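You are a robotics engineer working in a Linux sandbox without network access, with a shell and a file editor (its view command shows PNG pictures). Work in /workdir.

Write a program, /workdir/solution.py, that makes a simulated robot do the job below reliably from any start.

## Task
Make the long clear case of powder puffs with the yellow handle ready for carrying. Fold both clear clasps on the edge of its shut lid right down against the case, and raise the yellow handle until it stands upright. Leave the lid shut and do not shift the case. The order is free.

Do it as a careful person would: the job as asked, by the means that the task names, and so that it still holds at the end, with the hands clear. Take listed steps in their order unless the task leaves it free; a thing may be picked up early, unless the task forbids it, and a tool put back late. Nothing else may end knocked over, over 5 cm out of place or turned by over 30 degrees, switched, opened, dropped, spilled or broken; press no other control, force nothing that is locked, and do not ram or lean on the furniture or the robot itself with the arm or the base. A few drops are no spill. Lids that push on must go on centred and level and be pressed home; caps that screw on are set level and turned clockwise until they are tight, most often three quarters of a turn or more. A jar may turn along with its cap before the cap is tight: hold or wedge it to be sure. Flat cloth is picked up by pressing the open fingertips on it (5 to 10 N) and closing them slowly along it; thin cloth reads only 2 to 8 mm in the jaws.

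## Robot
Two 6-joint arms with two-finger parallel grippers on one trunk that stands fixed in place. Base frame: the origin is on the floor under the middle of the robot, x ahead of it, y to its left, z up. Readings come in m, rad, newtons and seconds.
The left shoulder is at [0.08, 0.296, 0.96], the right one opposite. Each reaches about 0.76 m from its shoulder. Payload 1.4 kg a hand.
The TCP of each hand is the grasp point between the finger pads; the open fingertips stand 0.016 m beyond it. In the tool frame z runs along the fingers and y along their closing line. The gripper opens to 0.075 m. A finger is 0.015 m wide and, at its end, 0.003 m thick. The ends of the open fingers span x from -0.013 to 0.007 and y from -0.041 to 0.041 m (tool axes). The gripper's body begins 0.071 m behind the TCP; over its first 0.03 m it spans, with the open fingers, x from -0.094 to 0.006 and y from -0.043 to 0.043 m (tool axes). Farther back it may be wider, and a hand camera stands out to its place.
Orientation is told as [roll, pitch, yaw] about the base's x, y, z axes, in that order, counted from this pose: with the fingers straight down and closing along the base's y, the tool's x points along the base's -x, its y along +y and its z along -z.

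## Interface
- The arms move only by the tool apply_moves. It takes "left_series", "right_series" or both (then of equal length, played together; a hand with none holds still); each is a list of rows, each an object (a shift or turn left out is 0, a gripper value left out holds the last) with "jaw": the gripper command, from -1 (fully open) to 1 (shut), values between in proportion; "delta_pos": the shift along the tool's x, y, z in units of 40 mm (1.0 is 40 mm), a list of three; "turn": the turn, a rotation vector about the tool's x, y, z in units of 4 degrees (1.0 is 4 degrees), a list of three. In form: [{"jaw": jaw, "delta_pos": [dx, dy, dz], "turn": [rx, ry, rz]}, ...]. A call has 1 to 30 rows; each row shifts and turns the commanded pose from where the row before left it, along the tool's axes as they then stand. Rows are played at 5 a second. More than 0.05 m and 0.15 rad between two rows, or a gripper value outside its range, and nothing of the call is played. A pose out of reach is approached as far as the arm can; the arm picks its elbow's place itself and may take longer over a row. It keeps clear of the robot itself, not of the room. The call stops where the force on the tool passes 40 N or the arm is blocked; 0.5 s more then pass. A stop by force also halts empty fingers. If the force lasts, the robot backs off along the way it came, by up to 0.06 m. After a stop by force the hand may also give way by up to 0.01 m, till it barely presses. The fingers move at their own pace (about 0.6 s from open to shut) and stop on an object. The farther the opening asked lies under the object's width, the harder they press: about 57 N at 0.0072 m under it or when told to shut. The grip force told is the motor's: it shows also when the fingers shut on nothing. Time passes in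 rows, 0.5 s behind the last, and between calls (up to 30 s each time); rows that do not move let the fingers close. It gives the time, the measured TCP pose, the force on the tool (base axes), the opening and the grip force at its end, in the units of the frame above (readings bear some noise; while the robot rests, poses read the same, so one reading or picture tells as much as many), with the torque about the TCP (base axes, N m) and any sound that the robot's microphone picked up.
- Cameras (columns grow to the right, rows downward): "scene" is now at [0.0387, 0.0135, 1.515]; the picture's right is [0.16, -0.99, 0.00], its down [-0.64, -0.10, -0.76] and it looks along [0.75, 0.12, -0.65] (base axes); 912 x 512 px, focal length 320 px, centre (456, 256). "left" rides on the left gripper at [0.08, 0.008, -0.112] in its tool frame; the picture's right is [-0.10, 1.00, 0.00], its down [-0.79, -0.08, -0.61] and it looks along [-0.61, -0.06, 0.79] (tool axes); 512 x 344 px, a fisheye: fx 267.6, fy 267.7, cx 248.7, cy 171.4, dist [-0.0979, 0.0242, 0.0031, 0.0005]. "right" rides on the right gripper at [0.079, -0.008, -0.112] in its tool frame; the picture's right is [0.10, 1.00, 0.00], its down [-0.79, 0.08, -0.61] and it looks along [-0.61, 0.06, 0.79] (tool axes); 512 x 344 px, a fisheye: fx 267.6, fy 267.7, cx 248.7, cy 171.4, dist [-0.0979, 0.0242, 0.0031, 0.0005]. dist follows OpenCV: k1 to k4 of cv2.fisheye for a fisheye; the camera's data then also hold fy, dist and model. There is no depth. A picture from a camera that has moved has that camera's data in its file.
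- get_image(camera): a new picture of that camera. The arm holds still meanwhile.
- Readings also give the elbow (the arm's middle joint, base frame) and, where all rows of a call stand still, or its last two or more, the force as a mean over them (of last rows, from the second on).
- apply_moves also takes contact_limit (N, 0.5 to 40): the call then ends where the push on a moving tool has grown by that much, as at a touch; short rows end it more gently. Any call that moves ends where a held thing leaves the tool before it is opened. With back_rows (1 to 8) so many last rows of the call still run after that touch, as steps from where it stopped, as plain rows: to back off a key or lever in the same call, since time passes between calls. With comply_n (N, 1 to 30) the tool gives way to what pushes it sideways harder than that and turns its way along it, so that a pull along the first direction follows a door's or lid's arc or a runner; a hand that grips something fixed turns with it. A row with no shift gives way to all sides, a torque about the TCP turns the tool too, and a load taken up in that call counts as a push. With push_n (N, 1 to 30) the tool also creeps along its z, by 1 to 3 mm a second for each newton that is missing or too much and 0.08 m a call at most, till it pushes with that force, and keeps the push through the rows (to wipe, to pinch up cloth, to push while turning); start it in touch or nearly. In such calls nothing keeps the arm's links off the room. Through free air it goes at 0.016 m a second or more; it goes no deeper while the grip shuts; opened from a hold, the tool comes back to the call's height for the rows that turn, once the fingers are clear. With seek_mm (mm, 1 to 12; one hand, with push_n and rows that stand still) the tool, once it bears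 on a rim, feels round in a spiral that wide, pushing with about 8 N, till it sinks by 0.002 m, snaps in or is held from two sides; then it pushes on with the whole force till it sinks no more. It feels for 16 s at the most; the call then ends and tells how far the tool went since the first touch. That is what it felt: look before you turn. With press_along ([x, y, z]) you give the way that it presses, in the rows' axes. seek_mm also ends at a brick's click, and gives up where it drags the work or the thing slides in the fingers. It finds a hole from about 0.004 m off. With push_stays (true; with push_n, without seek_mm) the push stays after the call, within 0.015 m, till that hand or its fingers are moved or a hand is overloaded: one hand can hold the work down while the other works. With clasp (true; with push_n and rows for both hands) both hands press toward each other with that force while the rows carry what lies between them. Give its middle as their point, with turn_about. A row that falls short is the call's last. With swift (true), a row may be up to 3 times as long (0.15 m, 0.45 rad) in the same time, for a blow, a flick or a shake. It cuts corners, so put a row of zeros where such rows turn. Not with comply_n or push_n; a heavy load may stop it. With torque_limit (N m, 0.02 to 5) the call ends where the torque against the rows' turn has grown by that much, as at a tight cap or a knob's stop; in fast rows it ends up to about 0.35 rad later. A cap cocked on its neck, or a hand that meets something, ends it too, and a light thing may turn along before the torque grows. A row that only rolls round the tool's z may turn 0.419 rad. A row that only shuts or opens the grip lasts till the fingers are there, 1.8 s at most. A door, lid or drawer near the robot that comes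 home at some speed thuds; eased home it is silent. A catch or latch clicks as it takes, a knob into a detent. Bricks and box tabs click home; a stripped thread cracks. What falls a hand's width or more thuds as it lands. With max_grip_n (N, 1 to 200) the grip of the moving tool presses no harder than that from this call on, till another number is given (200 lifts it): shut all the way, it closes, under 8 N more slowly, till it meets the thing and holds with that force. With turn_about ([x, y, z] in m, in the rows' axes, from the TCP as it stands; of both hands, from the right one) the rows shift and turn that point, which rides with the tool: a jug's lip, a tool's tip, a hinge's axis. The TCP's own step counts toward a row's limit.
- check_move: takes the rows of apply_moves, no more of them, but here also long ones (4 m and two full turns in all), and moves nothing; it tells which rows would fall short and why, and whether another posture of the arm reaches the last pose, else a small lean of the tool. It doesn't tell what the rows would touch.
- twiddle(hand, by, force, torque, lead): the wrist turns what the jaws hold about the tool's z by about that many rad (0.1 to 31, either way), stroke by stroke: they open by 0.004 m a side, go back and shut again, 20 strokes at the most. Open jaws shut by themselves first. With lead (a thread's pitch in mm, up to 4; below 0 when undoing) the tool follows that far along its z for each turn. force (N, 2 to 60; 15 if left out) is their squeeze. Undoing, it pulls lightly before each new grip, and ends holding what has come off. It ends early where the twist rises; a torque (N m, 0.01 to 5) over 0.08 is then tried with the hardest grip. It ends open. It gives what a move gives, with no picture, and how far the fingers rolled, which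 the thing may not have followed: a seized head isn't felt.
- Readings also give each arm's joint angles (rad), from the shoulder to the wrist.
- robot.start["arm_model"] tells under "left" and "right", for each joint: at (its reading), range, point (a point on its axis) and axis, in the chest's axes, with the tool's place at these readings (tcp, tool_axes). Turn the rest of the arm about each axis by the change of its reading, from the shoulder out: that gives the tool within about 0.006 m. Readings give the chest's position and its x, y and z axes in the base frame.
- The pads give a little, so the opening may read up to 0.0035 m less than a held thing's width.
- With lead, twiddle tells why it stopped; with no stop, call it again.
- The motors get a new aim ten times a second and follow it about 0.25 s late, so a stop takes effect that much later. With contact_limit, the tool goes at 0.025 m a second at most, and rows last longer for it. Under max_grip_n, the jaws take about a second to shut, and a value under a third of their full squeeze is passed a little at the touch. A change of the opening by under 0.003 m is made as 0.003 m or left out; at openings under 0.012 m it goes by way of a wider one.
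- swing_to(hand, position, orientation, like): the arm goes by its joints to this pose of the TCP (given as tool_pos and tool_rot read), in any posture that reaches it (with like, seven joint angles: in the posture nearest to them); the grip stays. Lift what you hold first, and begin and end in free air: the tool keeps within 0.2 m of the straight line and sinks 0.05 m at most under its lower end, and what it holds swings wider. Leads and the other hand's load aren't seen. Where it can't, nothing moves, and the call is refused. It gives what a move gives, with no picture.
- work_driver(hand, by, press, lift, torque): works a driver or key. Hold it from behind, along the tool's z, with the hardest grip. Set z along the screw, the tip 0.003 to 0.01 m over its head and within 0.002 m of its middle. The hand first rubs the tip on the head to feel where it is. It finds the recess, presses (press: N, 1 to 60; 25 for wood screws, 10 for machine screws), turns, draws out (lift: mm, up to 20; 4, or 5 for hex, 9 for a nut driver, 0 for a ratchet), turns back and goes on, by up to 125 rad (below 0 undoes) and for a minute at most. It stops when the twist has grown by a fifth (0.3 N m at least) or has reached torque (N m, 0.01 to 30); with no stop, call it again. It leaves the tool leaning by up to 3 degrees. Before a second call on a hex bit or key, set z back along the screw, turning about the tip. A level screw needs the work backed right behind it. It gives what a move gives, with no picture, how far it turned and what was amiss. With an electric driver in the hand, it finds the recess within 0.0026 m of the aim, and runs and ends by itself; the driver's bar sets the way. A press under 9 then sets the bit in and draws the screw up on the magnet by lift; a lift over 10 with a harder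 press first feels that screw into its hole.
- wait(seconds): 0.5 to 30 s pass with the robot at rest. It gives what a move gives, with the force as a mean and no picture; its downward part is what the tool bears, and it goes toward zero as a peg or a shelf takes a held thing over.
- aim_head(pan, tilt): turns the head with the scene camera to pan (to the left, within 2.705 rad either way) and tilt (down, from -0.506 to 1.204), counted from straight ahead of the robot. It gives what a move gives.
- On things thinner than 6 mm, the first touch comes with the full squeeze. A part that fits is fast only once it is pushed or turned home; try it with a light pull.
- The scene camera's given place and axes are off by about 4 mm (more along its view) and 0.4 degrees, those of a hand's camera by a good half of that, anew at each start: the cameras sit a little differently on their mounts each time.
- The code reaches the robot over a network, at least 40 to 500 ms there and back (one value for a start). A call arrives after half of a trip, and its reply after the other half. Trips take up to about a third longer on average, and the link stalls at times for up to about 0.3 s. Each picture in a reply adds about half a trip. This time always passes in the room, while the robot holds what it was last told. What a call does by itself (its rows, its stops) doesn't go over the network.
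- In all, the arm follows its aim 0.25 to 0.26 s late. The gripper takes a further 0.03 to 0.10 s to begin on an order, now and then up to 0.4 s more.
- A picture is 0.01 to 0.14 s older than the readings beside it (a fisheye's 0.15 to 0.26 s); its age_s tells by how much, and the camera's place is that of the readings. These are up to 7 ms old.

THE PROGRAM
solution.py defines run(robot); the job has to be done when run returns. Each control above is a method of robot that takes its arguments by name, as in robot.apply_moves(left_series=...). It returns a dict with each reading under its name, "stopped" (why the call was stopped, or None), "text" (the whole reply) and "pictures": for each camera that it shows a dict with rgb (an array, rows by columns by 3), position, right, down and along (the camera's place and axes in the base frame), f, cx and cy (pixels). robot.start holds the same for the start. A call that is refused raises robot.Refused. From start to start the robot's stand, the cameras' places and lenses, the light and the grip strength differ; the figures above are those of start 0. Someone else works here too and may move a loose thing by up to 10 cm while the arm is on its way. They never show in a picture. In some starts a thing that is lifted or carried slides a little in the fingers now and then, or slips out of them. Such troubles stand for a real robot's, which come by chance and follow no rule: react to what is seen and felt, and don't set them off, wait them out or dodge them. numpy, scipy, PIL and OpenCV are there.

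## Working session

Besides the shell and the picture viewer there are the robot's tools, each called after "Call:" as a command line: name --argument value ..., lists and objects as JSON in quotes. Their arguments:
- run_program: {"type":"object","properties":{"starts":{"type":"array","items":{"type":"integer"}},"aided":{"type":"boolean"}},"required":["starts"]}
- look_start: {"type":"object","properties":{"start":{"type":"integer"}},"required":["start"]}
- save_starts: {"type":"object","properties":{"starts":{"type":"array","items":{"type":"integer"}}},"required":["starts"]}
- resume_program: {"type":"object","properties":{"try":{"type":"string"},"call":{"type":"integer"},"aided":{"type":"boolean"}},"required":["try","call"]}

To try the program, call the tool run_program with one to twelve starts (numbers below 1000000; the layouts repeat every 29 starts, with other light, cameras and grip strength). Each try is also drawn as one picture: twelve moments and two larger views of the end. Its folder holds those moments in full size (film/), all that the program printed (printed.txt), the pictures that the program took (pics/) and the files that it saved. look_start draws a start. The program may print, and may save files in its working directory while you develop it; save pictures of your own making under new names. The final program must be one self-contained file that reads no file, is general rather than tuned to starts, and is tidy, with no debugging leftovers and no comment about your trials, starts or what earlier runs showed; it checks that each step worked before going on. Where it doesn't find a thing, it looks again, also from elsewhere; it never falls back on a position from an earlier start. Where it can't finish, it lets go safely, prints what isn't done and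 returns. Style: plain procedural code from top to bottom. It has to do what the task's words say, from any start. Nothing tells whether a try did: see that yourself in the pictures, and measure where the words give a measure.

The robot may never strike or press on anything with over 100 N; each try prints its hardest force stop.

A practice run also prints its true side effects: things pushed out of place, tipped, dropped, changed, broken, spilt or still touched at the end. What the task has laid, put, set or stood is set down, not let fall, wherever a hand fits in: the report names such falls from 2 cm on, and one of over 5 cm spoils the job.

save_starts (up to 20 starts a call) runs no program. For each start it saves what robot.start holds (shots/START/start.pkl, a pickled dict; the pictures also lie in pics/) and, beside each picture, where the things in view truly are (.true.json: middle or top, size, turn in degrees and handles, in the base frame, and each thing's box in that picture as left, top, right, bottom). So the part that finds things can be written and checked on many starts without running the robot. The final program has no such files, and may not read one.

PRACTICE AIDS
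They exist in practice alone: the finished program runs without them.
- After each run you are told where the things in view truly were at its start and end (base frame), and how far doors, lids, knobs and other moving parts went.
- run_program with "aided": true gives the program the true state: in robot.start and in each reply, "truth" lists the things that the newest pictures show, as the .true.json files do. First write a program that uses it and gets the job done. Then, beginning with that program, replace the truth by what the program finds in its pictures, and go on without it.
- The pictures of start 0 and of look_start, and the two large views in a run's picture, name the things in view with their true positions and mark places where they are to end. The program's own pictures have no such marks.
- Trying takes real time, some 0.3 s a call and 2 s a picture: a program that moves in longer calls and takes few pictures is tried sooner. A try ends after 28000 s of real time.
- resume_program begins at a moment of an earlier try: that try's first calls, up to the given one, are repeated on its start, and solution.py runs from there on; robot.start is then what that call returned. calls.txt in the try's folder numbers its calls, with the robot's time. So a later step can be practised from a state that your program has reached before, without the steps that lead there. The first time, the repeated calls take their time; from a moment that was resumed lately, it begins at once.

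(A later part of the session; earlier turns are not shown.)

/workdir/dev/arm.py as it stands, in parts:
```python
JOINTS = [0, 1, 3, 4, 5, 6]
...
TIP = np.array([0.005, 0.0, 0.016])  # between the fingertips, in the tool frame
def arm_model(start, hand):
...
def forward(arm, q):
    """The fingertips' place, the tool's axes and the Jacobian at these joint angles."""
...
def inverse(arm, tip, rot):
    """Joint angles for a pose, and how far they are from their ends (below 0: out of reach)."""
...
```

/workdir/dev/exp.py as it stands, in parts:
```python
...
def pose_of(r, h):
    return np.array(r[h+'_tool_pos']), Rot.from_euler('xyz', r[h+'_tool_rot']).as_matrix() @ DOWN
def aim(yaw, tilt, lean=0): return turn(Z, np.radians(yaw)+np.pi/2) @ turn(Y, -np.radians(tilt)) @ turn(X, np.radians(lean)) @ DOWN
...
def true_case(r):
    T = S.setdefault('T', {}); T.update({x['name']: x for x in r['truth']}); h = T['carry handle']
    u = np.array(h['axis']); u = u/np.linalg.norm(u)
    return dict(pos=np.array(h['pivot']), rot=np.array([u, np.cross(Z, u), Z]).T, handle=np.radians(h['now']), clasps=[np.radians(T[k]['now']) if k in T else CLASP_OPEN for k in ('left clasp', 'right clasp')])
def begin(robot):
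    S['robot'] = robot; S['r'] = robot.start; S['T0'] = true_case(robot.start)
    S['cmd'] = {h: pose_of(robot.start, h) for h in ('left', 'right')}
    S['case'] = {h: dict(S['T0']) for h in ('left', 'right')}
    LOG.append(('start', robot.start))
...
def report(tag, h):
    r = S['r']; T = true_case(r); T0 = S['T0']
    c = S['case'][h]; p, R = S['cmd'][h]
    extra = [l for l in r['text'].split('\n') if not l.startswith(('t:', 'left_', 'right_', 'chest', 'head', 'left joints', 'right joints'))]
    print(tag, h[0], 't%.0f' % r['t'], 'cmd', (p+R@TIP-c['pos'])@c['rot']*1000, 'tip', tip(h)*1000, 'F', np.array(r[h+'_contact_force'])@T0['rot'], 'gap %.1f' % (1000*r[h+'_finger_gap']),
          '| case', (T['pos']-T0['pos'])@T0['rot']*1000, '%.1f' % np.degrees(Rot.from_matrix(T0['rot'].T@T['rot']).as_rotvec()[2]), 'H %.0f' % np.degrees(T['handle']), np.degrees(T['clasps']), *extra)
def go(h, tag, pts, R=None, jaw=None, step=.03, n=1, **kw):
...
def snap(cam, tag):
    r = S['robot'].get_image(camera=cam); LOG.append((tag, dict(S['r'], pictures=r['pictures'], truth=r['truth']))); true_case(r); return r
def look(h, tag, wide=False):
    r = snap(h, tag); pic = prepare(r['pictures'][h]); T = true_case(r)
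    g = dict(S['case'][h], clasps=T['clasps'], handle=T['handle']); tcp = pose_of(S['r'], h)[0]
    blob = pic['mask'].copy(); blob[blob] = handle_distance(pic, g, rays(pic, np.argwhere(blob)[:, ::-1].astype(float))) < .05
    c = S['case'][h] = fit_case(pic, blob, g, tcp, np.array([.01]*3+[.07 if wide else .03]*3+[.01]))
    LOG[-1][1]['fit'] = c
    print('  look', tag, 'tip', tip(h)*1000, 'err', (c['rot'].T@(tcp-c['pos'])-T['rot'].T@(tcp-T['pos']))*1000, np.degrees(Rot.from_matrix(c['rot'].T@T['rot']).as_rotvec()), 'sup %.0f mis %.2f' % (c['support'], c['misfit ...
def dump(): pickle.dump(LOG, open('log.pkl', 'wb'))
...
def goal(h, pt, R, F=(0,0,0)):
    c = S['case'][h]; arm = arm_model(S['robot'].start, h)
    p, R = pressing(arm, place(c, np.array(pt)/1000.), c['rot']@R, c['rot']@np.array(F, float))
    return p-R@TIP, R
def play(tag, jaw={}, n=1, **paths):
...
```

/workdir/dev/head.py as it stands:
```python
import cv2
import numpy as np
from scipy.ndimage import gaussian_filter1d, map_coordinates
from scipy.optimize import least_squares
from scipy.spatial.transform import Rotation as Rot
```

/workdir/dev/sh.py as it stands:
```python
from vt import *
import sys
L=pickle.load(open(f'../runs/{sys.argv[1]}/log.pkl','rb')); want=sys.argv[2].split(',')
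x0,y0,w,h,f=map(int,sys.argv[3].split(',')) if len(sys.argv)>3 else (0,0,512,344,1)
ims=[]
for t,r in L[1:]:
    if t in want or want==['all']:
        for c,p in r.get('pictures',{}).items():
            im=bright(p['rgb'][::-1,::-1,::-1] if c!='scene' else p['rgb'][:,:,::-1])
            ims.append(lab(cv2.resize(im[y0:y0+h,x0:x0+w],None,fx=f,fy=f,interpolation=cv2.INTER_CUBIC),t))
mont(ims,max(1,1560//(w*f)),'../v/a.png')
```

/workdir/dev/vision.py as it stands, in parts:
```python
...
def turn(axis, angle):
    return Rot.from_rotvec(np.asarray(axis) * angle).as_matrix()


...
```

Call:
run_program --starts '[1]' --aided true

```text
start 1: the program ran to its end; ended at 36 s after 36 calls; force stops 0; side effects: none; picture: runs/009_start1/film.png
truly, at the start (base frame, m): left clasp middle [0.42, 0.029, 0.817], turned to 74.8 degrees (shut 0.0, open 100.0); right clasp middle [0.524, -0.075, 0.817], turned to 74.8 degrees (shut 0.0, open 100.0); carry handle middle [0.537, 0.042, 0.829], turned to -0.0 degrees (shut 0.0, open 90.0); stained powder puff middle [0.425, 0.101, 0.779]; powder puff middle [0.433, 0.093, 0.778]; powder puff middle [0.443, 0.09, 0.779]; powder puff middle [0.449, 0.085, 0.78]; powder puff middle [0.457, 0.068, 0.777]; powder puff middle [0.466, 0.066, 0.776]; powder puff middle [0.472, 0.061, 0.78]; powder puff middle [0.475, 0.051, 0.777]; powder puff middle [0.49, 0.048, 0.778]; puff case lid middle [0.516, 0.021, 0.822], turned to -0.0 degrees (shut 0.0, open 184.0); powder puff middle [0.49, 0.036, 0.777]; powder puff middle [0.508, 0.033, 0.779]; powder puff middle [0.508, 0.021, 0.777]
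truly, at the end (base frame, m): left clasp middle [0.427, 0.028, 0.817], turned to 74.7 degrees (shut 0.0, open 100.0); right clasp middle [0.538, -0.07, 0.808], turned to 11.2 degrees (shut 0.0, open 100.0); carry handle middle [0.544, 0.044, 0.829], turned to -0.0 degrees (shut 0.0, open 90.0); stained powder puff middle [0.431, 0.1, 0.779]; powder puff middle [0.439, 0.092, 0.778]; powder puff middle [0.449, 0.089, 0.779]; powder puff middle [0.455, 0.084, 0.78]; powder puff middle [0.463, 0.068, 0.777]; powder puff middle [0.473, 0.066, 0.776]; puff case lid middle [0.524, 0.023, 0.822], turned to -0.0 degrees (shut 0.0, open 184.0); powder puff middle [0.479, 0.061, 0.78]; stained powder puff middle [0.556, -0.02, 0.777]; powder puff middle [0.544, -0.012, 0.776]; powder puff middle [0.539, -0.005, 0.777]; powder puff middle [0.574, -0.032, 0.775]; powder puff middle [0.57, -0.019, 0.782]
truly, parts that move: left clasp turns from 0 (shut) to 100 (open) degrees: 74.8 at the start, 74.7 to 74.8 on the way, 74.7 at the end; right clasp turns from 0 (shut) to 100 (open) degrees: 74.8 at the start, 7.9 to 74.8 on the way, 11.2 at the end; carry handle turns from 0 (shut) to 90 (open) degrees: -0 at the start, -0 to -0 on the way, -0 at the end; puff case lid turns from 0 (shut) to 184 (open) degrees: -0 at the start, -0 to -0 on the way, -0 at the end
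3.2] [-0.9  6.2  2.8] sup 74 mis 0.51 H -0 [74.8 74.8]
l1 l t7 cmd [-20.   5.  40.] tip [-22.8   6.4  43. ] F [-5.2 -0.9 -1.3] gap 74.9 | case [0. 0. 0.] 0.0 H -0 [74.8 74.8]
  look l1 tip [-22.2   8.6  49.7] err [ -4.9  15.  -25. ] [-1.3  6.5  2.8] sup 55 mis 0.45 H -0 [74.8 74.8]
r1 r t8 cmd [ 74. -74.  15.] tip [ 77.9 -71.7  21.5] F [ 0.4 -1.9  1.6] gap 0.0 | case [0. 0. 0.] 0.0 H -0 [74.8 74.8]
  look r1 tip [ 82.1 -73.9  21.6] err [ 4.4 -8.2 -5.3] [ 0.4  3.2 -1.6] sup 59 mis 0.38 H -0 [74.8 74.8]
l3 l t11 cmd [20.  5.  0.] tip [16.7  5.4  2.2] F [-8.9 -1.6  1.1] gap 18.5 | case [0. 0. 0.] 0.0 H -0 [74.8 74.8]
h20 l t14 cmd [ -77.9  -15.8 -127.3] tip [ 15.9   3.9 -22. ] F [-10.4  -1.3  25.3] gap 18.5 | case [0. 0. 0.] 0.0 H -0 [74.8 74.8]
r3 r t18 cmd [ 74. -69. -50.] tip [ 73.4 -69.2 -38. ] F [-2.2 -7.1  7. ] gap 0.0 | case [0.7 0.7 0. ] 0.0 H -0 [74.8  8.8]
p3 r t20 cmd [ 71.6 -58.1 -41. ] tip [ 72.7 -67.2 -37.4] F [ -2.9 -11.1   7.1] gap 0.0 | case [0.7 0.7 0. ] 0.4 H -0 [74.8  8.5]
p5 r t21 cmd [ 70.  -54.3 -37.7] tip [ 72.6 -66.5 -37.7] F [  0.  -10.2   7.6] gap 0.0 | case [1.4 1.4 0. ] 0.4 H -0 [74.8  8.1]
p7 r t22 cmd [ 68.3 -50.4 -34.3] tip [ 73.3 -65.5 -37.5] F [ -0.4 -10.4   7.9] gap 0.0 | case [2.1 2.1 0. ] 0.4 H -0 [74.8  8. ]
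p9 r t24 cmd [ 66.6 -46.7 -30.9] tip [ 73.5 -65.  -37.3] F [  0.1 -12.    7. ] gap 0.0 | case [1.4 2.8 0. ] 0.4 H -0 [74.8  8.1]
p11 r t25 cmd [ 64.8 -42.9 -27.4] tip [ 73.9 -63.3 -37. ] F [  0.5 -12.2   6.8] gap 0.0 | case [2.1 3.5 0. ] 0.8 H -0 [74.8  7.9]
p13 r t26 cmd [ 63.  -39.2 -23.9] tip [ 75.4 -61.4 -36.8] F [  1.3 -11.5   5. ] gap 0.0 | case [3.5 4.9 0. ] 1.2 H -0 [74.8  9.2]
p15 r t28 cmd [ 61.2 -35.6 -20.4] tip [ 76.1 -59.7 -36.5] F [  1.5 -11.4   5.1] gap 0.0 | case [4.2 7.1 0. ] 1.2 H -0 [74.8  8.7]
rel r t30 cmd [ 74. -64. -46.] tip [ 78.2 -61.5 -37.2] F [0.4 0.1 2.9] gap 0.0 | case [4.2 7.1 0. ] 1.2 H -0 [74.7 10. ]
back r t31 cmd [  74. -100.   30.] tip [  71.1 -103.3   20.9] F [ 1.8  1.6 -3.7] gap 0.0 | case [4.2 7.1 0. ] 1.2 H -0 [74.7 11.2]
  look back tip [  63.3 -110.3   20.7] err [ 2.3 -6.5 -5.1] [ 0.4  3.2 -2.1] sup 67 mis 0.33 H -0 [74.7 11.2]
up l t34 cmd [20.  5. 40.] tip [15.4  5.  32.1] F [ 1.6  1.1 -3.1] gap 18.5 | case [4.2 7.1 0. ] 1.2 H -0 [74.7 11.2]
l4 l t36 cmd [-120.  -40.   60.] tip [-121.   -38.5   56.8] F [7.4 1.  1.1] gap 74.9 | case [4.2 7.1 0. ] 1.2 H -0 [74.7 11.2]
  look l4 tip [-127.5  -38.6   44.6] err [ -3.6  14.2 -24.8] [-0.3  7.   2.6] sup 65 mis 0.43 H -0 [74.7 11.2]
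```

```bash
cd /workdir/dev; python3 sh.py $(ls ../runs | tail -1) side,r3L,p9L,r3,back,l4
```

```text
(no output)
```

View /workdir/v/a.png

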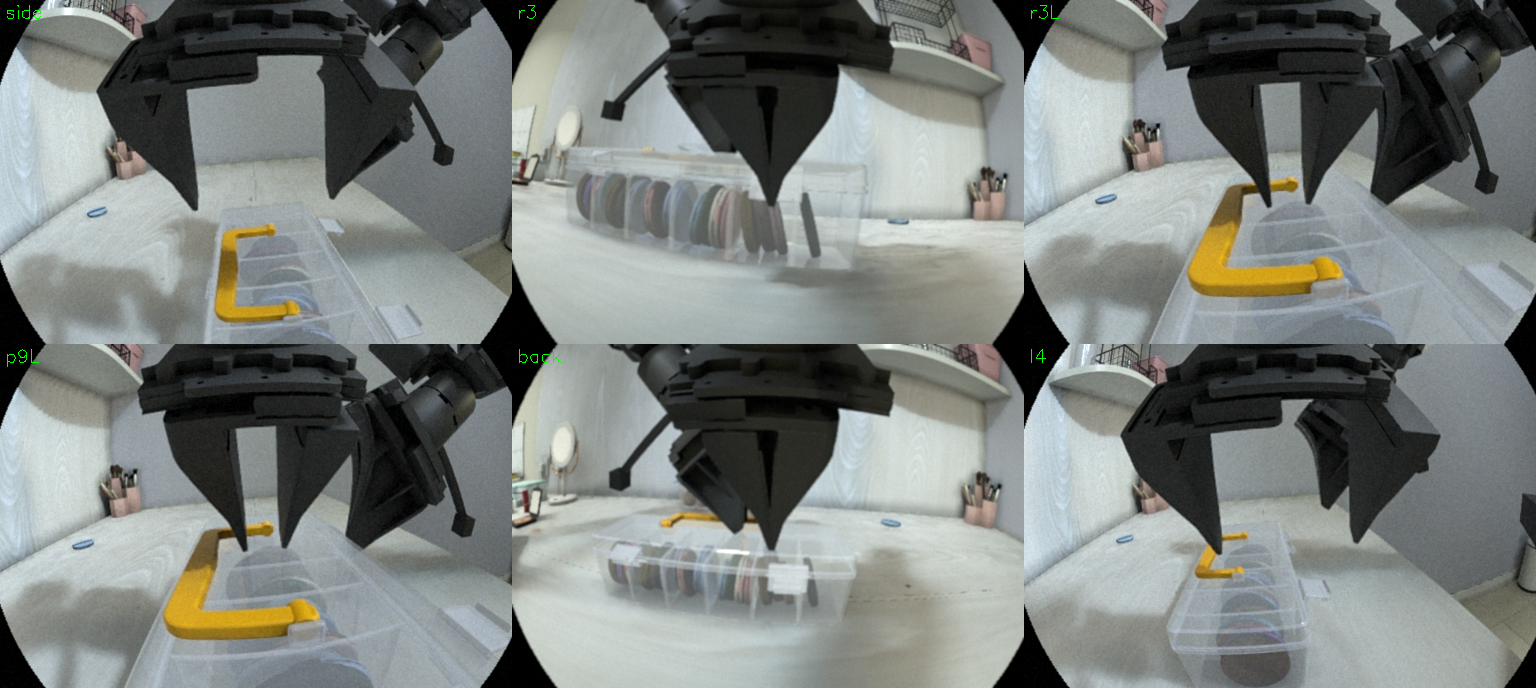

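```bash
cd /workdir/dev; cat >> exp.py <<'E'
def rolled(tilt, roll, yaw=0): return aim(yaw, tilt) @ turn(Z, np.radians(roll))
def grip(h, tag, jaw, n=None, rows=1):
    kw = {'max_grip_n': n} if n else {}
    r = S['r'] = S['robot'].apply_moves(**{h+'_series': [{'jaw': jaw}]*rows}, **kw)
    if r['stopped']: S['cmd'][h] = pose_of(r, h)
    LOG.append((tag+'_move', r)); report(tag+' G%.0f' % r[h+'_grasp_force'], h); return r
E
cat > e6.py <<'E'
def run(robot):
    begin(robot)
    go('right', 'r0', [60,-130,80], aim(0,40)); look('right', 'r0', True)
    go('left', 'l0', [-170,-50,70], aim(-90,40)); look('left', 'l0', True)
    RR = rolled(50, 90); print('camera side', RR@X)
    go('right', 'r1', [74,-100,40], RR); look('right', 'r1')
    go('right', 'r2', [74,-70,5], jaw=1); look('right', 'r2')
    go('right', 'r3', [[74,-69,-25],[74,-65,-40]], step=.005); snap('right', 'r3'); snap('left', 'r3L')
    go('right', 'r4', [[74,-80,-35],[74,-80,0]], step=.01)
    go('right', 'r5', [74,-66,0], jaw=-1); look('right', 'r5')
    go('right', 'r6', [74,-42,-22], step=.01); look('right', 'r6'); snap('left', 'r6L')
    for n in (10, 20, 30, 45, 200):
        grip('right', f'g{n}', 1, n, 3); r = snap('right', f'g{n}')
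        if true_case(r)['clasps'][1] < .02: break
    snap('left', 'gL')
    grip('right', 'open', -1)
    go('right', 'back', [[74,-66,0],[74,-100,40]]); look('right', 'back'); snap('left', 'endL')
    dump()
E
cat head.py vision.py arm.py exp.py e6.py > ../solution.py
```

```text
(no output)
```

Call:
run_program --starts '[1]' --aided true

```text
start 1: the program ran to its end; ended at 33 s after 32 calls; force stops 0; side effects: none; picture: runs/010_start1/film.png
truly, at the start (base frame, m): left clasp middle [0.42, 0.029, 0.817], turned to 74.8 degrees (shut 0.0, open 100.0); right clasp middle [0.524, -0.075, 0.817], turned to 74.8 degrees (shut 0.0, open 100.0); carry handle middle [0.537, 0.042, 0.829], turned to -0.0 degrees (shut 0.0, open 90.0); stained powder puff middle [0.425, 0.101, 0.779]; powder puff middle [0.433, 0.093, 0.778]; powder puff middle [0.443, 0.09, 0.779]; powder puff middle [0.449, 0.085, 0.78]; powder puff middle [0.457, 0.068, 0.777]; powder puff middle [0.466, 0.066, 0.776]; powder puff middle [0.472, 0.061, 0.78]; powder puff middle [0.475, 0.051, 0.777]; powder puff middle [0.49, 0.048, 0.778]; puff case lid middle [0.516, 0.021, 0.822], turned to -0.0 degrees (shut 0.0, open 184.0); powder puff middle [0.49, 0.036, 0.777]; powder puff middle [0.508, 0.033, 0.779]; powder puff middle [0.508, 0.021, 0.777]
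truly, at the end (base frame, m): left clasp middle [0.434, 0.039, 0.817], turned to 74.7 degrees (shut 0.0, open 100.0); right clasp middle [0.542, -0.062, 0.811], turned to 41.5 degrees (shut 0.0, open 100.0); carry handle middle [0.551, 0.054, 0.829], turned to -0.0 degrees (shut 0.0, open 90.0); stained powder puff middle [0.44, 0.109, 0.779]; powder puff middle [0.446, 0.103, 0.778]; powder puff middle [0.456, 0.1, 0.779]; powder puff middle [0.462, 0.095, 0.78]; puff case lid middle [0.531, 0.033, 0.822], turned to -0.0 degrees (shut 0.0, open 184.0); stained powder puff middle [0.561, -0.011, 0.777]; powder puff middle [0.55, -0.003, 0.776]; powder puff middle [0.545, 0.004, 0.777]; powder puff middle [0.596, -0.044, 0.778]; powder puff middle [0.58, -0.024, 0.775]; powder puff middle [0.47, 0.079, 0.777]; powder puff middle [0.577, -0.009, 0.782]; powder puff middle [0.541, 0.013, 0.778]
truly, parts that move: left clasp turns from 0 (shut) to 100 (open) degrees: 74.8 at the start, 74.7 to 74.8 on the way, 74.7 at the end; right clasp turns from 0 (shut) to 100 (open) degrees: 74.8 at the start, 15.1 to 74.8 on the way, 41.5 at the end; carry handle turns from 0 (shut) to 90 (open) degrees: -0 at the start, -0 to -0 on the way, -0 at the end; puff case lid turns from 0 (shut) to 184 (open) degrees: -0 at the start, -0 to 3.1 on the way, -0 at the end
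 gap 74.9 | case [0. 0. 0.] 0.0 H -0 [74.8 74.8]
  look l0 tip [-178.8  -36.    46. ] err [ -6.8  12.8 -22.3] [-0.3  6.6  2.6] sup 76 mis 2.09 H -0 [74.8 74.8]
camera side [-1.  0. -0.]
r1 r t9 cmd [  74. -100.   40.] tip [ 73.2 -99.3  44.3] F [0.4 0.4 2.8] gap 74.9 | case [0. 0. 0.] 0.0 H -0 [74.8 74.8]
  look r1 tip [ 74.2 -97.   47.3] err [ 1.6 -3.5 -2.3] [ 0.4  3.4 -1.2] sup 39 mis 0.42 H -0 [74.8 74.8]
r2 r t11 cmd [ 74. -70.   5.] tip [ 72.4 -73.3   4.3] F [-2.1 -3.   1.6] gap 0.0 | case [0. 0. 0.] 0.0 H -0 [74.8 74.8]
  look r2 tip [ 78.5 -71.6   2.3] err [ 6.  -1.4 -4.3] [0.9 3.8 0.1] sup 32 mis 0.43 H -0 [74.8 74.8]
r3 r t14 cmd [ 74. -65. -40.] tip [ 77.1 -64.  -32.2] F [-1.6 -2.   3.6] gap 0.0 | case [ 0.7 -0.7  0. ] -0.4 H -0 [74.8 15.1]
r4 r t16 cmd [ 74. -80.  -0.] tip [ 72.  -82.4  -6.9] F [ 0.9  1.8 -2.5] gap 0.0 | case [ 0.7 -0.7  0. ] -0.4 H -0 [74.8 15.1]
r5 r t17 cmd [ 74. -66.   0.] tip [ 75.  -67.4   4.8] F [-3.3 -4.8  2.1] gap 74.5 | case [ 0.7 -0.7  0. ] -0.4 H -0 [74.8 15.1]
  look r5 tip [ 75.3 -65.7   6.4] err [ 6.4 -1.1 -2.5] [ 1.5  3.4 -0.5] sup 36 mis 0.42 H -0 [74.8 15.1]
r6 r t19 cmd [ 74. -42. -22.] tip [ 73.4 -47.  -20.5] F [-2.1 -5.   2.2] gap 74.5 | case [ 0.7 -0.7  0. ] -0.4 H -0 [74.8 15.1]
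  look r6 tip [ 75.  -46.3 -23.2] err [ 6.8  0.4 -4.6] [1.4 3.6 0.4] sup 35 mis 0.41 H -0 [74.8 15.1]
g10 G13 r t23 cmd [ 77.  -42.7 -21.1] tip [ 77.  -42.7 -21.1] F [1.8 1.8 1.2] gap 22.0 | case [ 0.  12.7  0. ] 1.2 H -0 [74.8 42.3] stopped in row 3 (right hand): the held thing left the tool; the commanded pose is now the measured one
g20 G32 r t25 cmd [ 77.  -42.7 -21.1] tip [ 76.9 -43.8 -22.2] F [ 1.1 -0.9 -0.7] gap 1.4 | case [ 1.4 19.8  3. ] 1.2 H -0 [74.8 38.5]
g30 G32 r t26 cmd [ 77.  -42.7 -21.1] tip [ 77.5 -43.9 -22.3] F [ 1.1  0.4 -0.1] gap 1.4 | case [ 2.1 20.5  3. ] 1.2 H -0 [74.8 38.2]
g45 G56 r t28 cmd [ 77.  -42.7 -21.1] tip [ 77.9 -44.  -22.3] F [-0.3  0.4  0.1] gap 1.0 | case [ 2.1 20.5  3. ] 1.2 H -0 [74.8 38.1]
g200 G56 r t29 cmd [ 77.  -42.7 -21.1] tip [ 77.9 -44.  -22.3] F [ 0.6  0.4 -0.4] gap 1.0 | case [ 2.1 20.5  3. ] 1.2 H -0 [74.8 38.1]
open G0 r t31 cmd [ 77.  -42.7 -21.1] tip [ 77.7 -43.9 -22.3] F [ 0.4  0.1 -0.3] gap 74.9 | case [ 2.1 19.1  0. ] 1.2 H -0 [74.7 41.5]
back r t33 cmd [  74. -100.   40.] tip [ 75.1 -96.2  37.9] F [ 1.8  5.2 -2.8] gap 74.9 | case [ 2.1 19.1  0. ] 1.2 H -0 [74.7 41.5]
  look back tip [  64.  -117.7   39.3] err [ 4.2 -1.1 -4.2] [ 0.9  3.6 -0.4] sup 42 mis 0.41 H -0 [74.7 41.5]
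```

```bash
cd /workdir/dev; python3 sh.py $(ls ../runs | tail -1) r1,r3L,r6,r6L,gL,back
```

```text
(no output)
```

View /workdir/v/a.png

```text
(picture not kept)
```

```bash
cd /workdir/dev; cat > e7.py <<'E'
def lag(h):
    arm = arm_model(S['robot'].start, h); p, R = S['cmd'][h]
    q = np.array(S['r'][h+'_joint angles'])[JOINTS]
    print('      lag', (inverse(arm, p+R@TIP, R)[0]-q)*100, 'mm %.0f' % (1000*np.linalg.norm(p-pose_of(S['r'], h)[0])))
def run(robot):
    begin(robot)
    go('left', 'l0', [-100,0,80], aim(-90,40)); look('left', 'l0', True)
    go('left', 'l1', [-20,5,40], aim(-90,40), jaw=.5); look('left', 'l1')
    RL = aim(-90,40); PL = [20,5,-12]
    for name, seq, n in [('slow', [(0,0,-f) for f in (5,10,15,20,20.1,20.2,20.3,20.4,20.5,25,28,31,34)], 3), ('lat', [(0,0,-10),(0,0,-20),(0,-2,-20),(0,-4,-20),(0,-6,-20),(0,-8,-20)], 3), ('fast', [(0,0,-10),(0,0,-20),(0,-3,-20),(0,-6,-20),(0,-8,-20)], 1)]:
        go('left', 'l3', [20,5,0], RL, step=.01)
        for F in seq:
            r = play(name+str(F), n=n, left=[goal('left', PL, RL, F)]); lag('left')
            if r['stopped']: break
        play('up', n=8, left=[goal('left', [20,5,-5], RL)])
        go('left', 'l3', [20,5,20], RL)
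    dump()
E
cat head.py vision.py arm.py exp.py e7.py > ../solution.py
```

```text
(no output)
```

Call:
run_program --starts '[1]' --aided true

```text
start 1: the program ran to its end; ended at 43 s after 33 calls; force stops 1, the hardest at 40 N; side effects: none; picture: runs/011_start1/film.png
truly, at the start (base frame, m): left clasp middle [0.42, 0.029, 0.817], turned to 74.8 degrees (shut 0.0, open 100.0); right clasp middle [0.524, -0.075, 0.817], turned to 74.8 degrees (shut 0.0, open 100.0); carry handle middle [0.537, 0.042, 0.829], turned to -0.0 degrees (shut 0.0, open 90.0); stained powder puff middle [0.425, 0.101, 0.779]; powder puff middle [0.433, 0.093, 0.778]; powder puff middle [0.443, 0.09, 0.779]; powder puff middle [0.449, 0.085, 0.78]; powder puff middle [0.457, 0.068, 0.777]; powder puff middle [0.466, 0.066, 0.776]; powder puff middle [0.472, 0.061, 0.78]; powder puff middle [0.475, 0.051, 0.777]; powder puff middle [0.49, 0.048, 0.778]; puff case lid middle [0.516, 0.021, 0.822], turned to -0.0 degrees (shut 0.0, open 184.0); powder puff middle [0.49, 0.036, 0.777]; powder puff middle [0.508, 0.033, 0.779]; powder puff middle [0.508, 0.021, 0.777]
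truly, at the end (base frame, m): left clasp middle [0.426, 0.014, 0.817], turned to 74.7 degrees (shut 0.0, open 100.0); right clasp middle [0.53, -0.092, 0.817], turned to 74.7 degrees (shut 0.0, open 100.0); carry handle middle [0.544, 0.025, 0.829], turned to -0.0 degrees (shut 0.0, open 90.0); puff case lid middle [0.523, 0.004, 0.822], turned to -0.0 degrees (shut 0.0, open 184.0); powder puff middle [0.515, 0.016, 0.779]; powder puff middle [0.515, 0.004, 0.777]; powder puff middle [0.534, -0.014, 0.778]; powder puff middle [0.497, 0.02, 0.777]; powder puff middle [0.525, -0.008, 0.775]; puff case middle [0.521, 0.002, 0.779], turned -46.0 degrees; powder puff middle [0.497, 0.032, 0.778]; powder puff middle [0.537, -0.024, 0.777]; powder puff middle [0.482, 0.034, 0.777]; powder puff middle [0.542, -0.031, 0.776]; powder puff middle [0.48, 0.045, 0.78]; stained powder puff middle [0.554, -0.039, 0.777]
truly, parts that move: left clasp turns from 0 (shut) to 100 (open) degrees: 74.8 at the start, 74.7 to 74.8 on the way, 74.7 at the end; right clasp turns from 0 (shut) to 100 (open) degrees: 74.8 at the start, 74.7 to 74.8 on the way, 74.7 at the end; carry handle turns from 0 (shut) to 90 (open) degrees: -0 at the start, -0 to -0 on the way, -0 at the end; puff case lid turns from 0 (shut) to 184 (open) degrees: -0 at the start, -0 to -0 on the way, -0 at the end
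.2 | case [2.8 1.4 0. ] 0.0 H -0 [74.7 74.7]
l3 l t26 cmd [20.  5. 20.] tip [14.1  3.6  7.8] F [ 2.6  1.1 -3.8] gap 18.2 | case [2.8 1.4 0. ] 0.0 H -0 [74.7 74.7]
l3 l t27 cmd [20.  5.  0.] tip [24.4  5.8 10.8] F [0.2 0.5 2.2] gap 18.2 | case [2.8 1.4 0. ] 0.0 H -0 [74.7 74.7]
lat(0, 0, -10) l t28 cmd [-15.4  -2.3 -62.6] tip [ 14.4   4.2 -15.5] F [-2.7 -0.6 13.4] gap 18.2 | case [4.2 1.4 0. ] 0.0 H -0 [74.7 74.7]
      lag [-0.1  6.5  3.9  1.3  1.2 -0.2] mm 55
lat(0, 0, -20) l t30 cmd [ -55.7  -11.1 -107.5] tip [ 13.4   3.7 -20. ] F [-5.4 -0.6 22.2] gap 18.2 | case [4.2 1.4 0. ] 0.0 H -0 [74.7 74.7]
      lag [ 0.  12.7  6.4  6.7  3.  -0.3] mm 109
lat(0, -2, -20) l t31 cmd [ -54.6  -25.  -108.2] tip [ 14.4  -0.2 -19.7] F [-7.5 -0.3 22.6] gap 18.2 | case [4.2 1.4 0. ] 0.0 H -0 [74.7 74.7]
      lag [ 0.9 13.   6.3  7.7 -0.   0.5] mm 111
lat(0, -4, -20) l t32 cmd [ -53.9  -39.  -108.5] tip [ 15.5  -1.8 -19.7] F [-9.8  0.8 21.8] gap 18.2 | case [4.2 1.4 0. ] 0.0 H -0 [74.7 74.7]
      lag [ 2.  13.   7.1  7.7 -3.2  0.9] mm 115
lat(0, -6, -20) l t34 cmd [ -53.5  -52.9 -108.5] tip [ 16.2  -3.2 -19.5] F [-9.8  2.1 21.8] gap 18.2 | case [4.9 0.7 0. ] 0.0 H -0 [74.7 74.7]
      lag [ 3.4 13.3  6.6  8.9 -6.3  1.7] mm 119
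lat(0, -8, -20) l t35 cmd [ -53.6  -66.7 -108.3] tip [ 26.2 -12.7 -19.5] F [-7.   3.7 18.2] gap 18.5 | case [17.  -7.1  0. ] -0.8 H -0 [74.7 74.7]
      lag [ 3.6 12.3  6.6 14.2 -6.8  2.3] mm 126
up l t37 cmd [20.  5. -5.] tip [20.5  2.5 -7.8] F [-4.2 -1.3 -2.8] gap 18.2 | case [17.  -7.1  0. ] -0.8 H -0 [74.7 74.7]
l3 l t38 cmd [20.  5. 20.] tip [17.8  2.2  7.7] F [-0.7  0.  -2.8] gap 18.2 | case [17.  -7.1  0. ] -0.8 H -0 [74.7 74.7]
l3 l t39 cmd [20.  5.  0.] tip [26.   5.1  9.5] F [0.4 0.4 2. ] gap 18.2 | case [17.  -7.1  0. ] -0.8 H -0 [74.7 74.7]
fast(0, 0, -10) l t40 cmd [ 17.    3.3 -10.3] tip [ 17.    3.3 -10.3] F [ 0.1 -0.1  0.3] gap 18.2 | case [17.  -7.1  0. ] -0.8 H -0 [74.7 74.7] stops so far: 1, the hardest at 40 N stopped in row 2 (left hand): the force on the tool passed its limit at 40 N (the readings are from after the stop); the commanded pose is now the measured one
      lag [-0.2  0.   0.2 -0.1 -0.2 -0. ] mm 0
up l t42 cmd [20.  5. -5.] tip [ 17.2   3.8 -10.2] F [ 0.1 -0.8 -0.7] gap 18.2 | case [17.  -7.1  0. ] -0.8 H -0 [74.7 74.7] stops so far: 1, the hardest at 40 N
l3 l t43 cmd [20.  5. 20.] tip [14.3  3.6  6.3] F [ 0.8 -0.1 -3.9] gap 18.2 | case [17.  -7.1  0. ] -0.8 H -0 [74.7 74.7] stops so far: 1, the hardest at 40 N
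```

```bash
cd /workdir; sed -e 's/gap.*| case/case/; s/H -0 .74.* 74...//' $(ls -d runs/* | tail -1)/printed.txt | cut -c1-230 | head -30
```

```text
l0 l t2 cmd [-100.   -0.   80.] tip [-99.4   0.5  86. ] F [-3.7 -2.3  0.7] case [0. 0. 0.] 0.0 
  look l0 tip [-105.4    9.    62.7] err [ -4.3   8.5 -22.7] [-0.8  6.1  2.8] sup 77 mis 0.51 
l1 l t4 cmd [-20.   5.  40.] tip [-22.5   5.3  43.5] F [0.9 1.1 0.2] case [0. 0. 0.] 0.0 
  look l1 tip [-21.9   7.5  49.3] err [ -4.9  14.4 -25.5] [-0.9  6.4  3. ] sup 59 mis 0.48 
l3 l t6 cmd [20.  5.  0.] tip [16.7  4.6  2.8] F [-7.3 -0.6 -0.4] case [0. 0. 0.] 0.0 
slow(0, 0, -5) l t8 cmd [  2.9   1.6 -38. ] tip [ 14.5   7.1 -13. ] F [-6.7 -1.9  5.6] case [0.7 0.7 0. ] 0.0 
      lag [ 0.4  3.7  1.6 -0.   0.7  0.4] mm 27
slow(0, 0, -10) l t9 cmd [-15.4  -2.3 -62.6] tip [ 14.8   5.3 -15.3] F [-5.4 -1.2 10.8] case [0.7 0.7 0. ] 0.0 
      lag [0.1 6.6 3.5 2.2 1.2 0.2] mm 55
slow(0, 0, -15) l t10 cmd [-35.   -6.5 -85.8] tip [ 14.7   5.1 -17.7] F [-2.6  0.2 17.8] case [0.7 0.7 0. ] 0.0 
      lag [ 0.2  9.6  5.1  4.6  2.1 -0.2] mm 83
slow(0, 0, -20) l t12 cmd [ -55.7  -11.1 -107.5] tip [ 14.5   3.6 -19.8] F [-4.7 -0.3 22.4] case [1.4 1.4 0. ] 0.0 
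      lag [ 0.  12.7  6.4  7.4  3.2 -0.2] mm 110
slow(0, 0, -20.1) l t13 cmd [ -56.2  -11.2 -108. ] tip [ 14.5   3.9 -19.9] F [-4.1 -0.3 22.3] case [2.1 0.7 0. ] 0.0 
      lag [ 0.  12.8  6.4  7.5  3.2 -0.2] mm 110
slow(0, 0, -20.2) l t14 cmd [ -56.6  -11.3 -108.4] tip [ 14.7   4.  -19.9] F [-5.4 -1.1 21. ] case [2.1 0.7 0. ] 0.0 
      lag [ 0.  12.9  6.4  7.6  3.2 -0.2] mm 111
slow(0, 0, -20.3) l t15 cmd [ -57.   -11.4 -108.8] tip [ 14.9   4.2 -19.7] F [-5.5 -0.8 21. ] case [2.1 0.7 0. ] 0.0 
      lag [ 0.  12.9  6.5  7.8  3.3 -0.2] mm 112
slow(0, 0, -20.4) l t17 cmd [ -57.4  -11.5 -109.2] tip [ 15.1   3.8 -19.9] F [-8.3 -1.6 21.2] case [2.1 0.7 0. ] 0.0 
      lag [ 0.  12.8  6.5  7.8  3.3 -0.2] mm 112
slow(0, 0, -20.5) l t18 cmd [ -57.9  -11.6 -109.6] tip [ 15.1   4.3 -20. ] F [-6.  -0.9 21.3] case [2.1 0.7 0. ] 0.0 
      lag [ 0.  12.9  6.6  8.   3.3 -0.2] mm 113
slow(0, 0, -25) l t19 cmd [ -77.5  -16.  -127.7] tip [ 14.8   4.  -22.6] F [-7.2 -1.4 24.5] case [2.8 1.4 0. ] 0.0 
      lag [ 0.  15.5  7.8 10.4  4.1 -0.2] mm 137
slow(0, 0, -28) l t20 cmd [ -90.9  -19.1 -139. ] tip [ 11.3   2.7 -30.1] F [-8.5 -2.1 28.3] case [2.8 1.4 0. ] 0.0 
      lag [ 0.3 16.4  8.3 12.   4.8 -0.3] mm 146
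slow(0, 0, -31) l t22 cmd [-104.7  -22.3 -149.7] tip [ 10.5   1.6 -32.1] F [-11.5  -3.3  31.3] case [2.8 1.4 0. ] 0.0 
      lag [-0.1 18.1  9.6 12.7  5.4 -0.3] mm 161
slow(0, 0, -34) l t23 cmd [-118.8  -25.6 -159.8] tip [ 10.2   0.4 -33.7] F [-10.7  -1.6  33.1] case [3.5 0.7 0. ] 0.0 
```

```bash
cd /workdir/dev; cat > stiff2.py <<'E'
from vt import *
exec(open('arm.py').read())
import sys
for run in sys.argv[1:]:
  L=pickle.load(open(f'../runs/{run}/log.pkl','rb')); s=L[0][1]
  for t,r in L:
    if 'cmd' in r and t.endswith('_move') and not r['stopped']:
      for h in ('left','right'):
        arm=arm_model(s,h); q=np.array(r[h+'_joint angles'])[JOINTS]; p,R=r['cmd'][h]
        dq=inverse(arm,p+R@TIP,R)[0]-q
        if np.abs(dq).max()<.03 or (h=='left' and t[0]=='p'): continue
        Jv=forward(arm,q)[2][:3]
        F=np.linalg.solve(Jv[:,:3].T,80*dq[:3]); tau=Jv.T@F
        u=np.array([.7071,-.7071,0]);v=np.array([.7071,.7071,0])
        print(f'{t[:18]:18}',h[0],'F',(np.array([u,v,Z])@F).round(1),'tau',tau[3:].round(2),'dq',dq[3:].round(3),'read',(-np.array([u,v,Z])@r[h+'_contact_force']).round(1),np.array(r[h+'_ft_torque']).round(2))
E
python3 stiff2.py 011_start1 009_start1 | grep -v '20\.[1-5])'
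```

```text
slow(0, 0, -5)_mov l F [ 3.4  0.1 -6.2] tau [ 0.19  0.04 -0.01] dq [-0.     0.007  0.004] read [ 6.7  1.9 -5.6] [0.1  0.11 0.12]
slow(0, 0, -10)_mo l F [  3.6   0.5 -10.6] tau [ 0.76  0.19 -0.02] dq [0.022 0.012 0.002] read [  5.4   1.2 -10.8] [0.2  0.23 0.04]
slow(0, 0, -15)_mo l F [  5.    0.8 -15.4] tau [ 1.13  0.28 -0.04] dq [ 0.046  0.021 -0.002] read [  2.6  -0.2 -17.8] [0.35 0.38 0.01]
slow(0, 0, -20)_mo l F [  7.9   1.6 -20.7] tau [ 1.26  0.46 -0.08] dq [ 0.074  0.032 -0.002] read [  4.7   0.3 -22.4] [0.29 0.4  0.04]
slow(0, 0, -25)_mo l F [  9.4   1.9 -25.2] tau [ 1.6   0.54 -0.09] dq [ 0.104  0.041 -0.002] read [  7.2   1.4 -24.5] [0.35 0.46 0.06]
slow(0, 0, -28)_mo l F [  9.6   1.6 -26.8] tau [ 1.73  0.53 -0.09] dq [ 0.12   0.048 -0.003] read [  8.5   2.1 -28.3] [0.27 0.39 0.04]
slow(0, 0, -31)_mo l F [  8.6   1.9 -29.2] tau [ 2.21  0.67 -0.1 ] dq [ 0.127  0.054 -0.003] read [ 11.5   3.3 -31.3] [0.23 0.36 0.01]
slow(0, 0, -34)_mo l F [  9.9   2.1 -32.3] tau [ 2.34  0.74 -0.12] dq [ 0.141  0.059 -0.005] read [ 10.7   1.6 -33.1] [ 0.3   0.43 -0.01]
lat(0, 0, -10)_mov l F [  1.9   0.5 -10.1] tau [ 1.02  0.22 -0.02] dq [ 0.013  0.012 -0.002] read [  2.7   0.6 -13.4] [0.28 0.29 0.04]
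lat(0, 0, -20)_mov l F [  7.8   1.6 -20.7] tau [ 1.24  0.45 -0.08] dq [ 0.067  0.03  -0.003] read [  5.4   0.6 -22.2] [0.4  0.46 0.07]
lat(0, -2, -20)_mo l F [  9.    0.5 -21.4] tau [ 1.17  0.27 -0.04] dq [ 0.077 -0.     0.005] read [  7.5   0.3 -22.6] [0.34 0.38 0.04]
lat(0, -4, -20)_mo l F [  6.8  -1.7 -20.6] tau [ 1.64 -0.06  0.07] dq [ 0.077 -0.032  0.009] read [  9.8  -0.8 -21.8] [0.39 0.34 0.03]
lat(0, -6, -20)_mo l F [  9.4  -3.1 -21.6] tau [ 1.32 -0.35  0.13] dq [ 0.089 -0.063  0.017] read [  9.8  -2.1 -21.8] [0.42 0.22 0.12]
lat(0, -8, -20)_mo l F [  7.4  -3.8 -19.4] tau [ 1.61 -0.37  0.15] dq [ 0.142 -0.068  0.023] read [  7.   -3.7 -18.2] [0.41 0.08 0.18]
h20_move           l F [ 12.8   2.6 -26.4] tau [ 1.16  0.58 -0.12] dq [ 0.121  0.043 -0.003] read [ 10.4   1.3 -25.3] [ 0.14  0.46 -0.03]
p3_move            r F [ 2.8 13.9 -9.6] tau [-0.78  0.3  -0.14] dq [-0.022  0.009  0.005] read [ 2.9 11.1 -7.1] [0.01 0.04 0.1 ]
p5_move            r F [ 1.9 13.5 -9. ] tau [-0.77  0.14 -0.1 ] dq [-0.034  0.001  0.005] read [-0.  10.2 -7.6] [-0.04  0.13  0.09]
p7_move            r F [ 1.6 13.6 -8.6] tau [-0.82  0.06 -0.08] dq [-0.045 -0.006  0.005] read [ 0.4 10.4 -7.9] [0.01 0.13 0.07]
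p9_move            r F [ 1.6 14.9 -9. ] tau [-0.97  0.03 -0.08] dq [-0.052 -0.015  0.005] read [-0.1 12.  -7. ] [-0.01  0.17  0.07]
p11_move           r F [ 0.7 14.3 -8.1] tau [-0.94 -0.13 -0.04] dq [-0.058 -0.021  0.005] read [-0.5 12.2 -6.8] [0.02 0.15 0.04]
p13_move           r F [-0.4 12.5 -6.8] tau [-0.82 -0.32  0.02] dq [-0.068 -0.032  0.005] read [-1.3 11.5 -5. ] [0.   0.13 0.06]
p15_move           r F [-0.6 12.8 -6. ] tau [-0.97 -0.41  0.03] dq [-0.064 -0.045  0.006] read [-1.5 11.4 -5.1] [0.   0.14 0.02]
rel_move           l F [ 11.1   1.5 -24.7] tau [ 1.43  0.35 -0.05] dq [ 0.143  0.038 -0.003] read [  7.9   0.7 -22.8] [ 0.15  0.51 -0.03]
```

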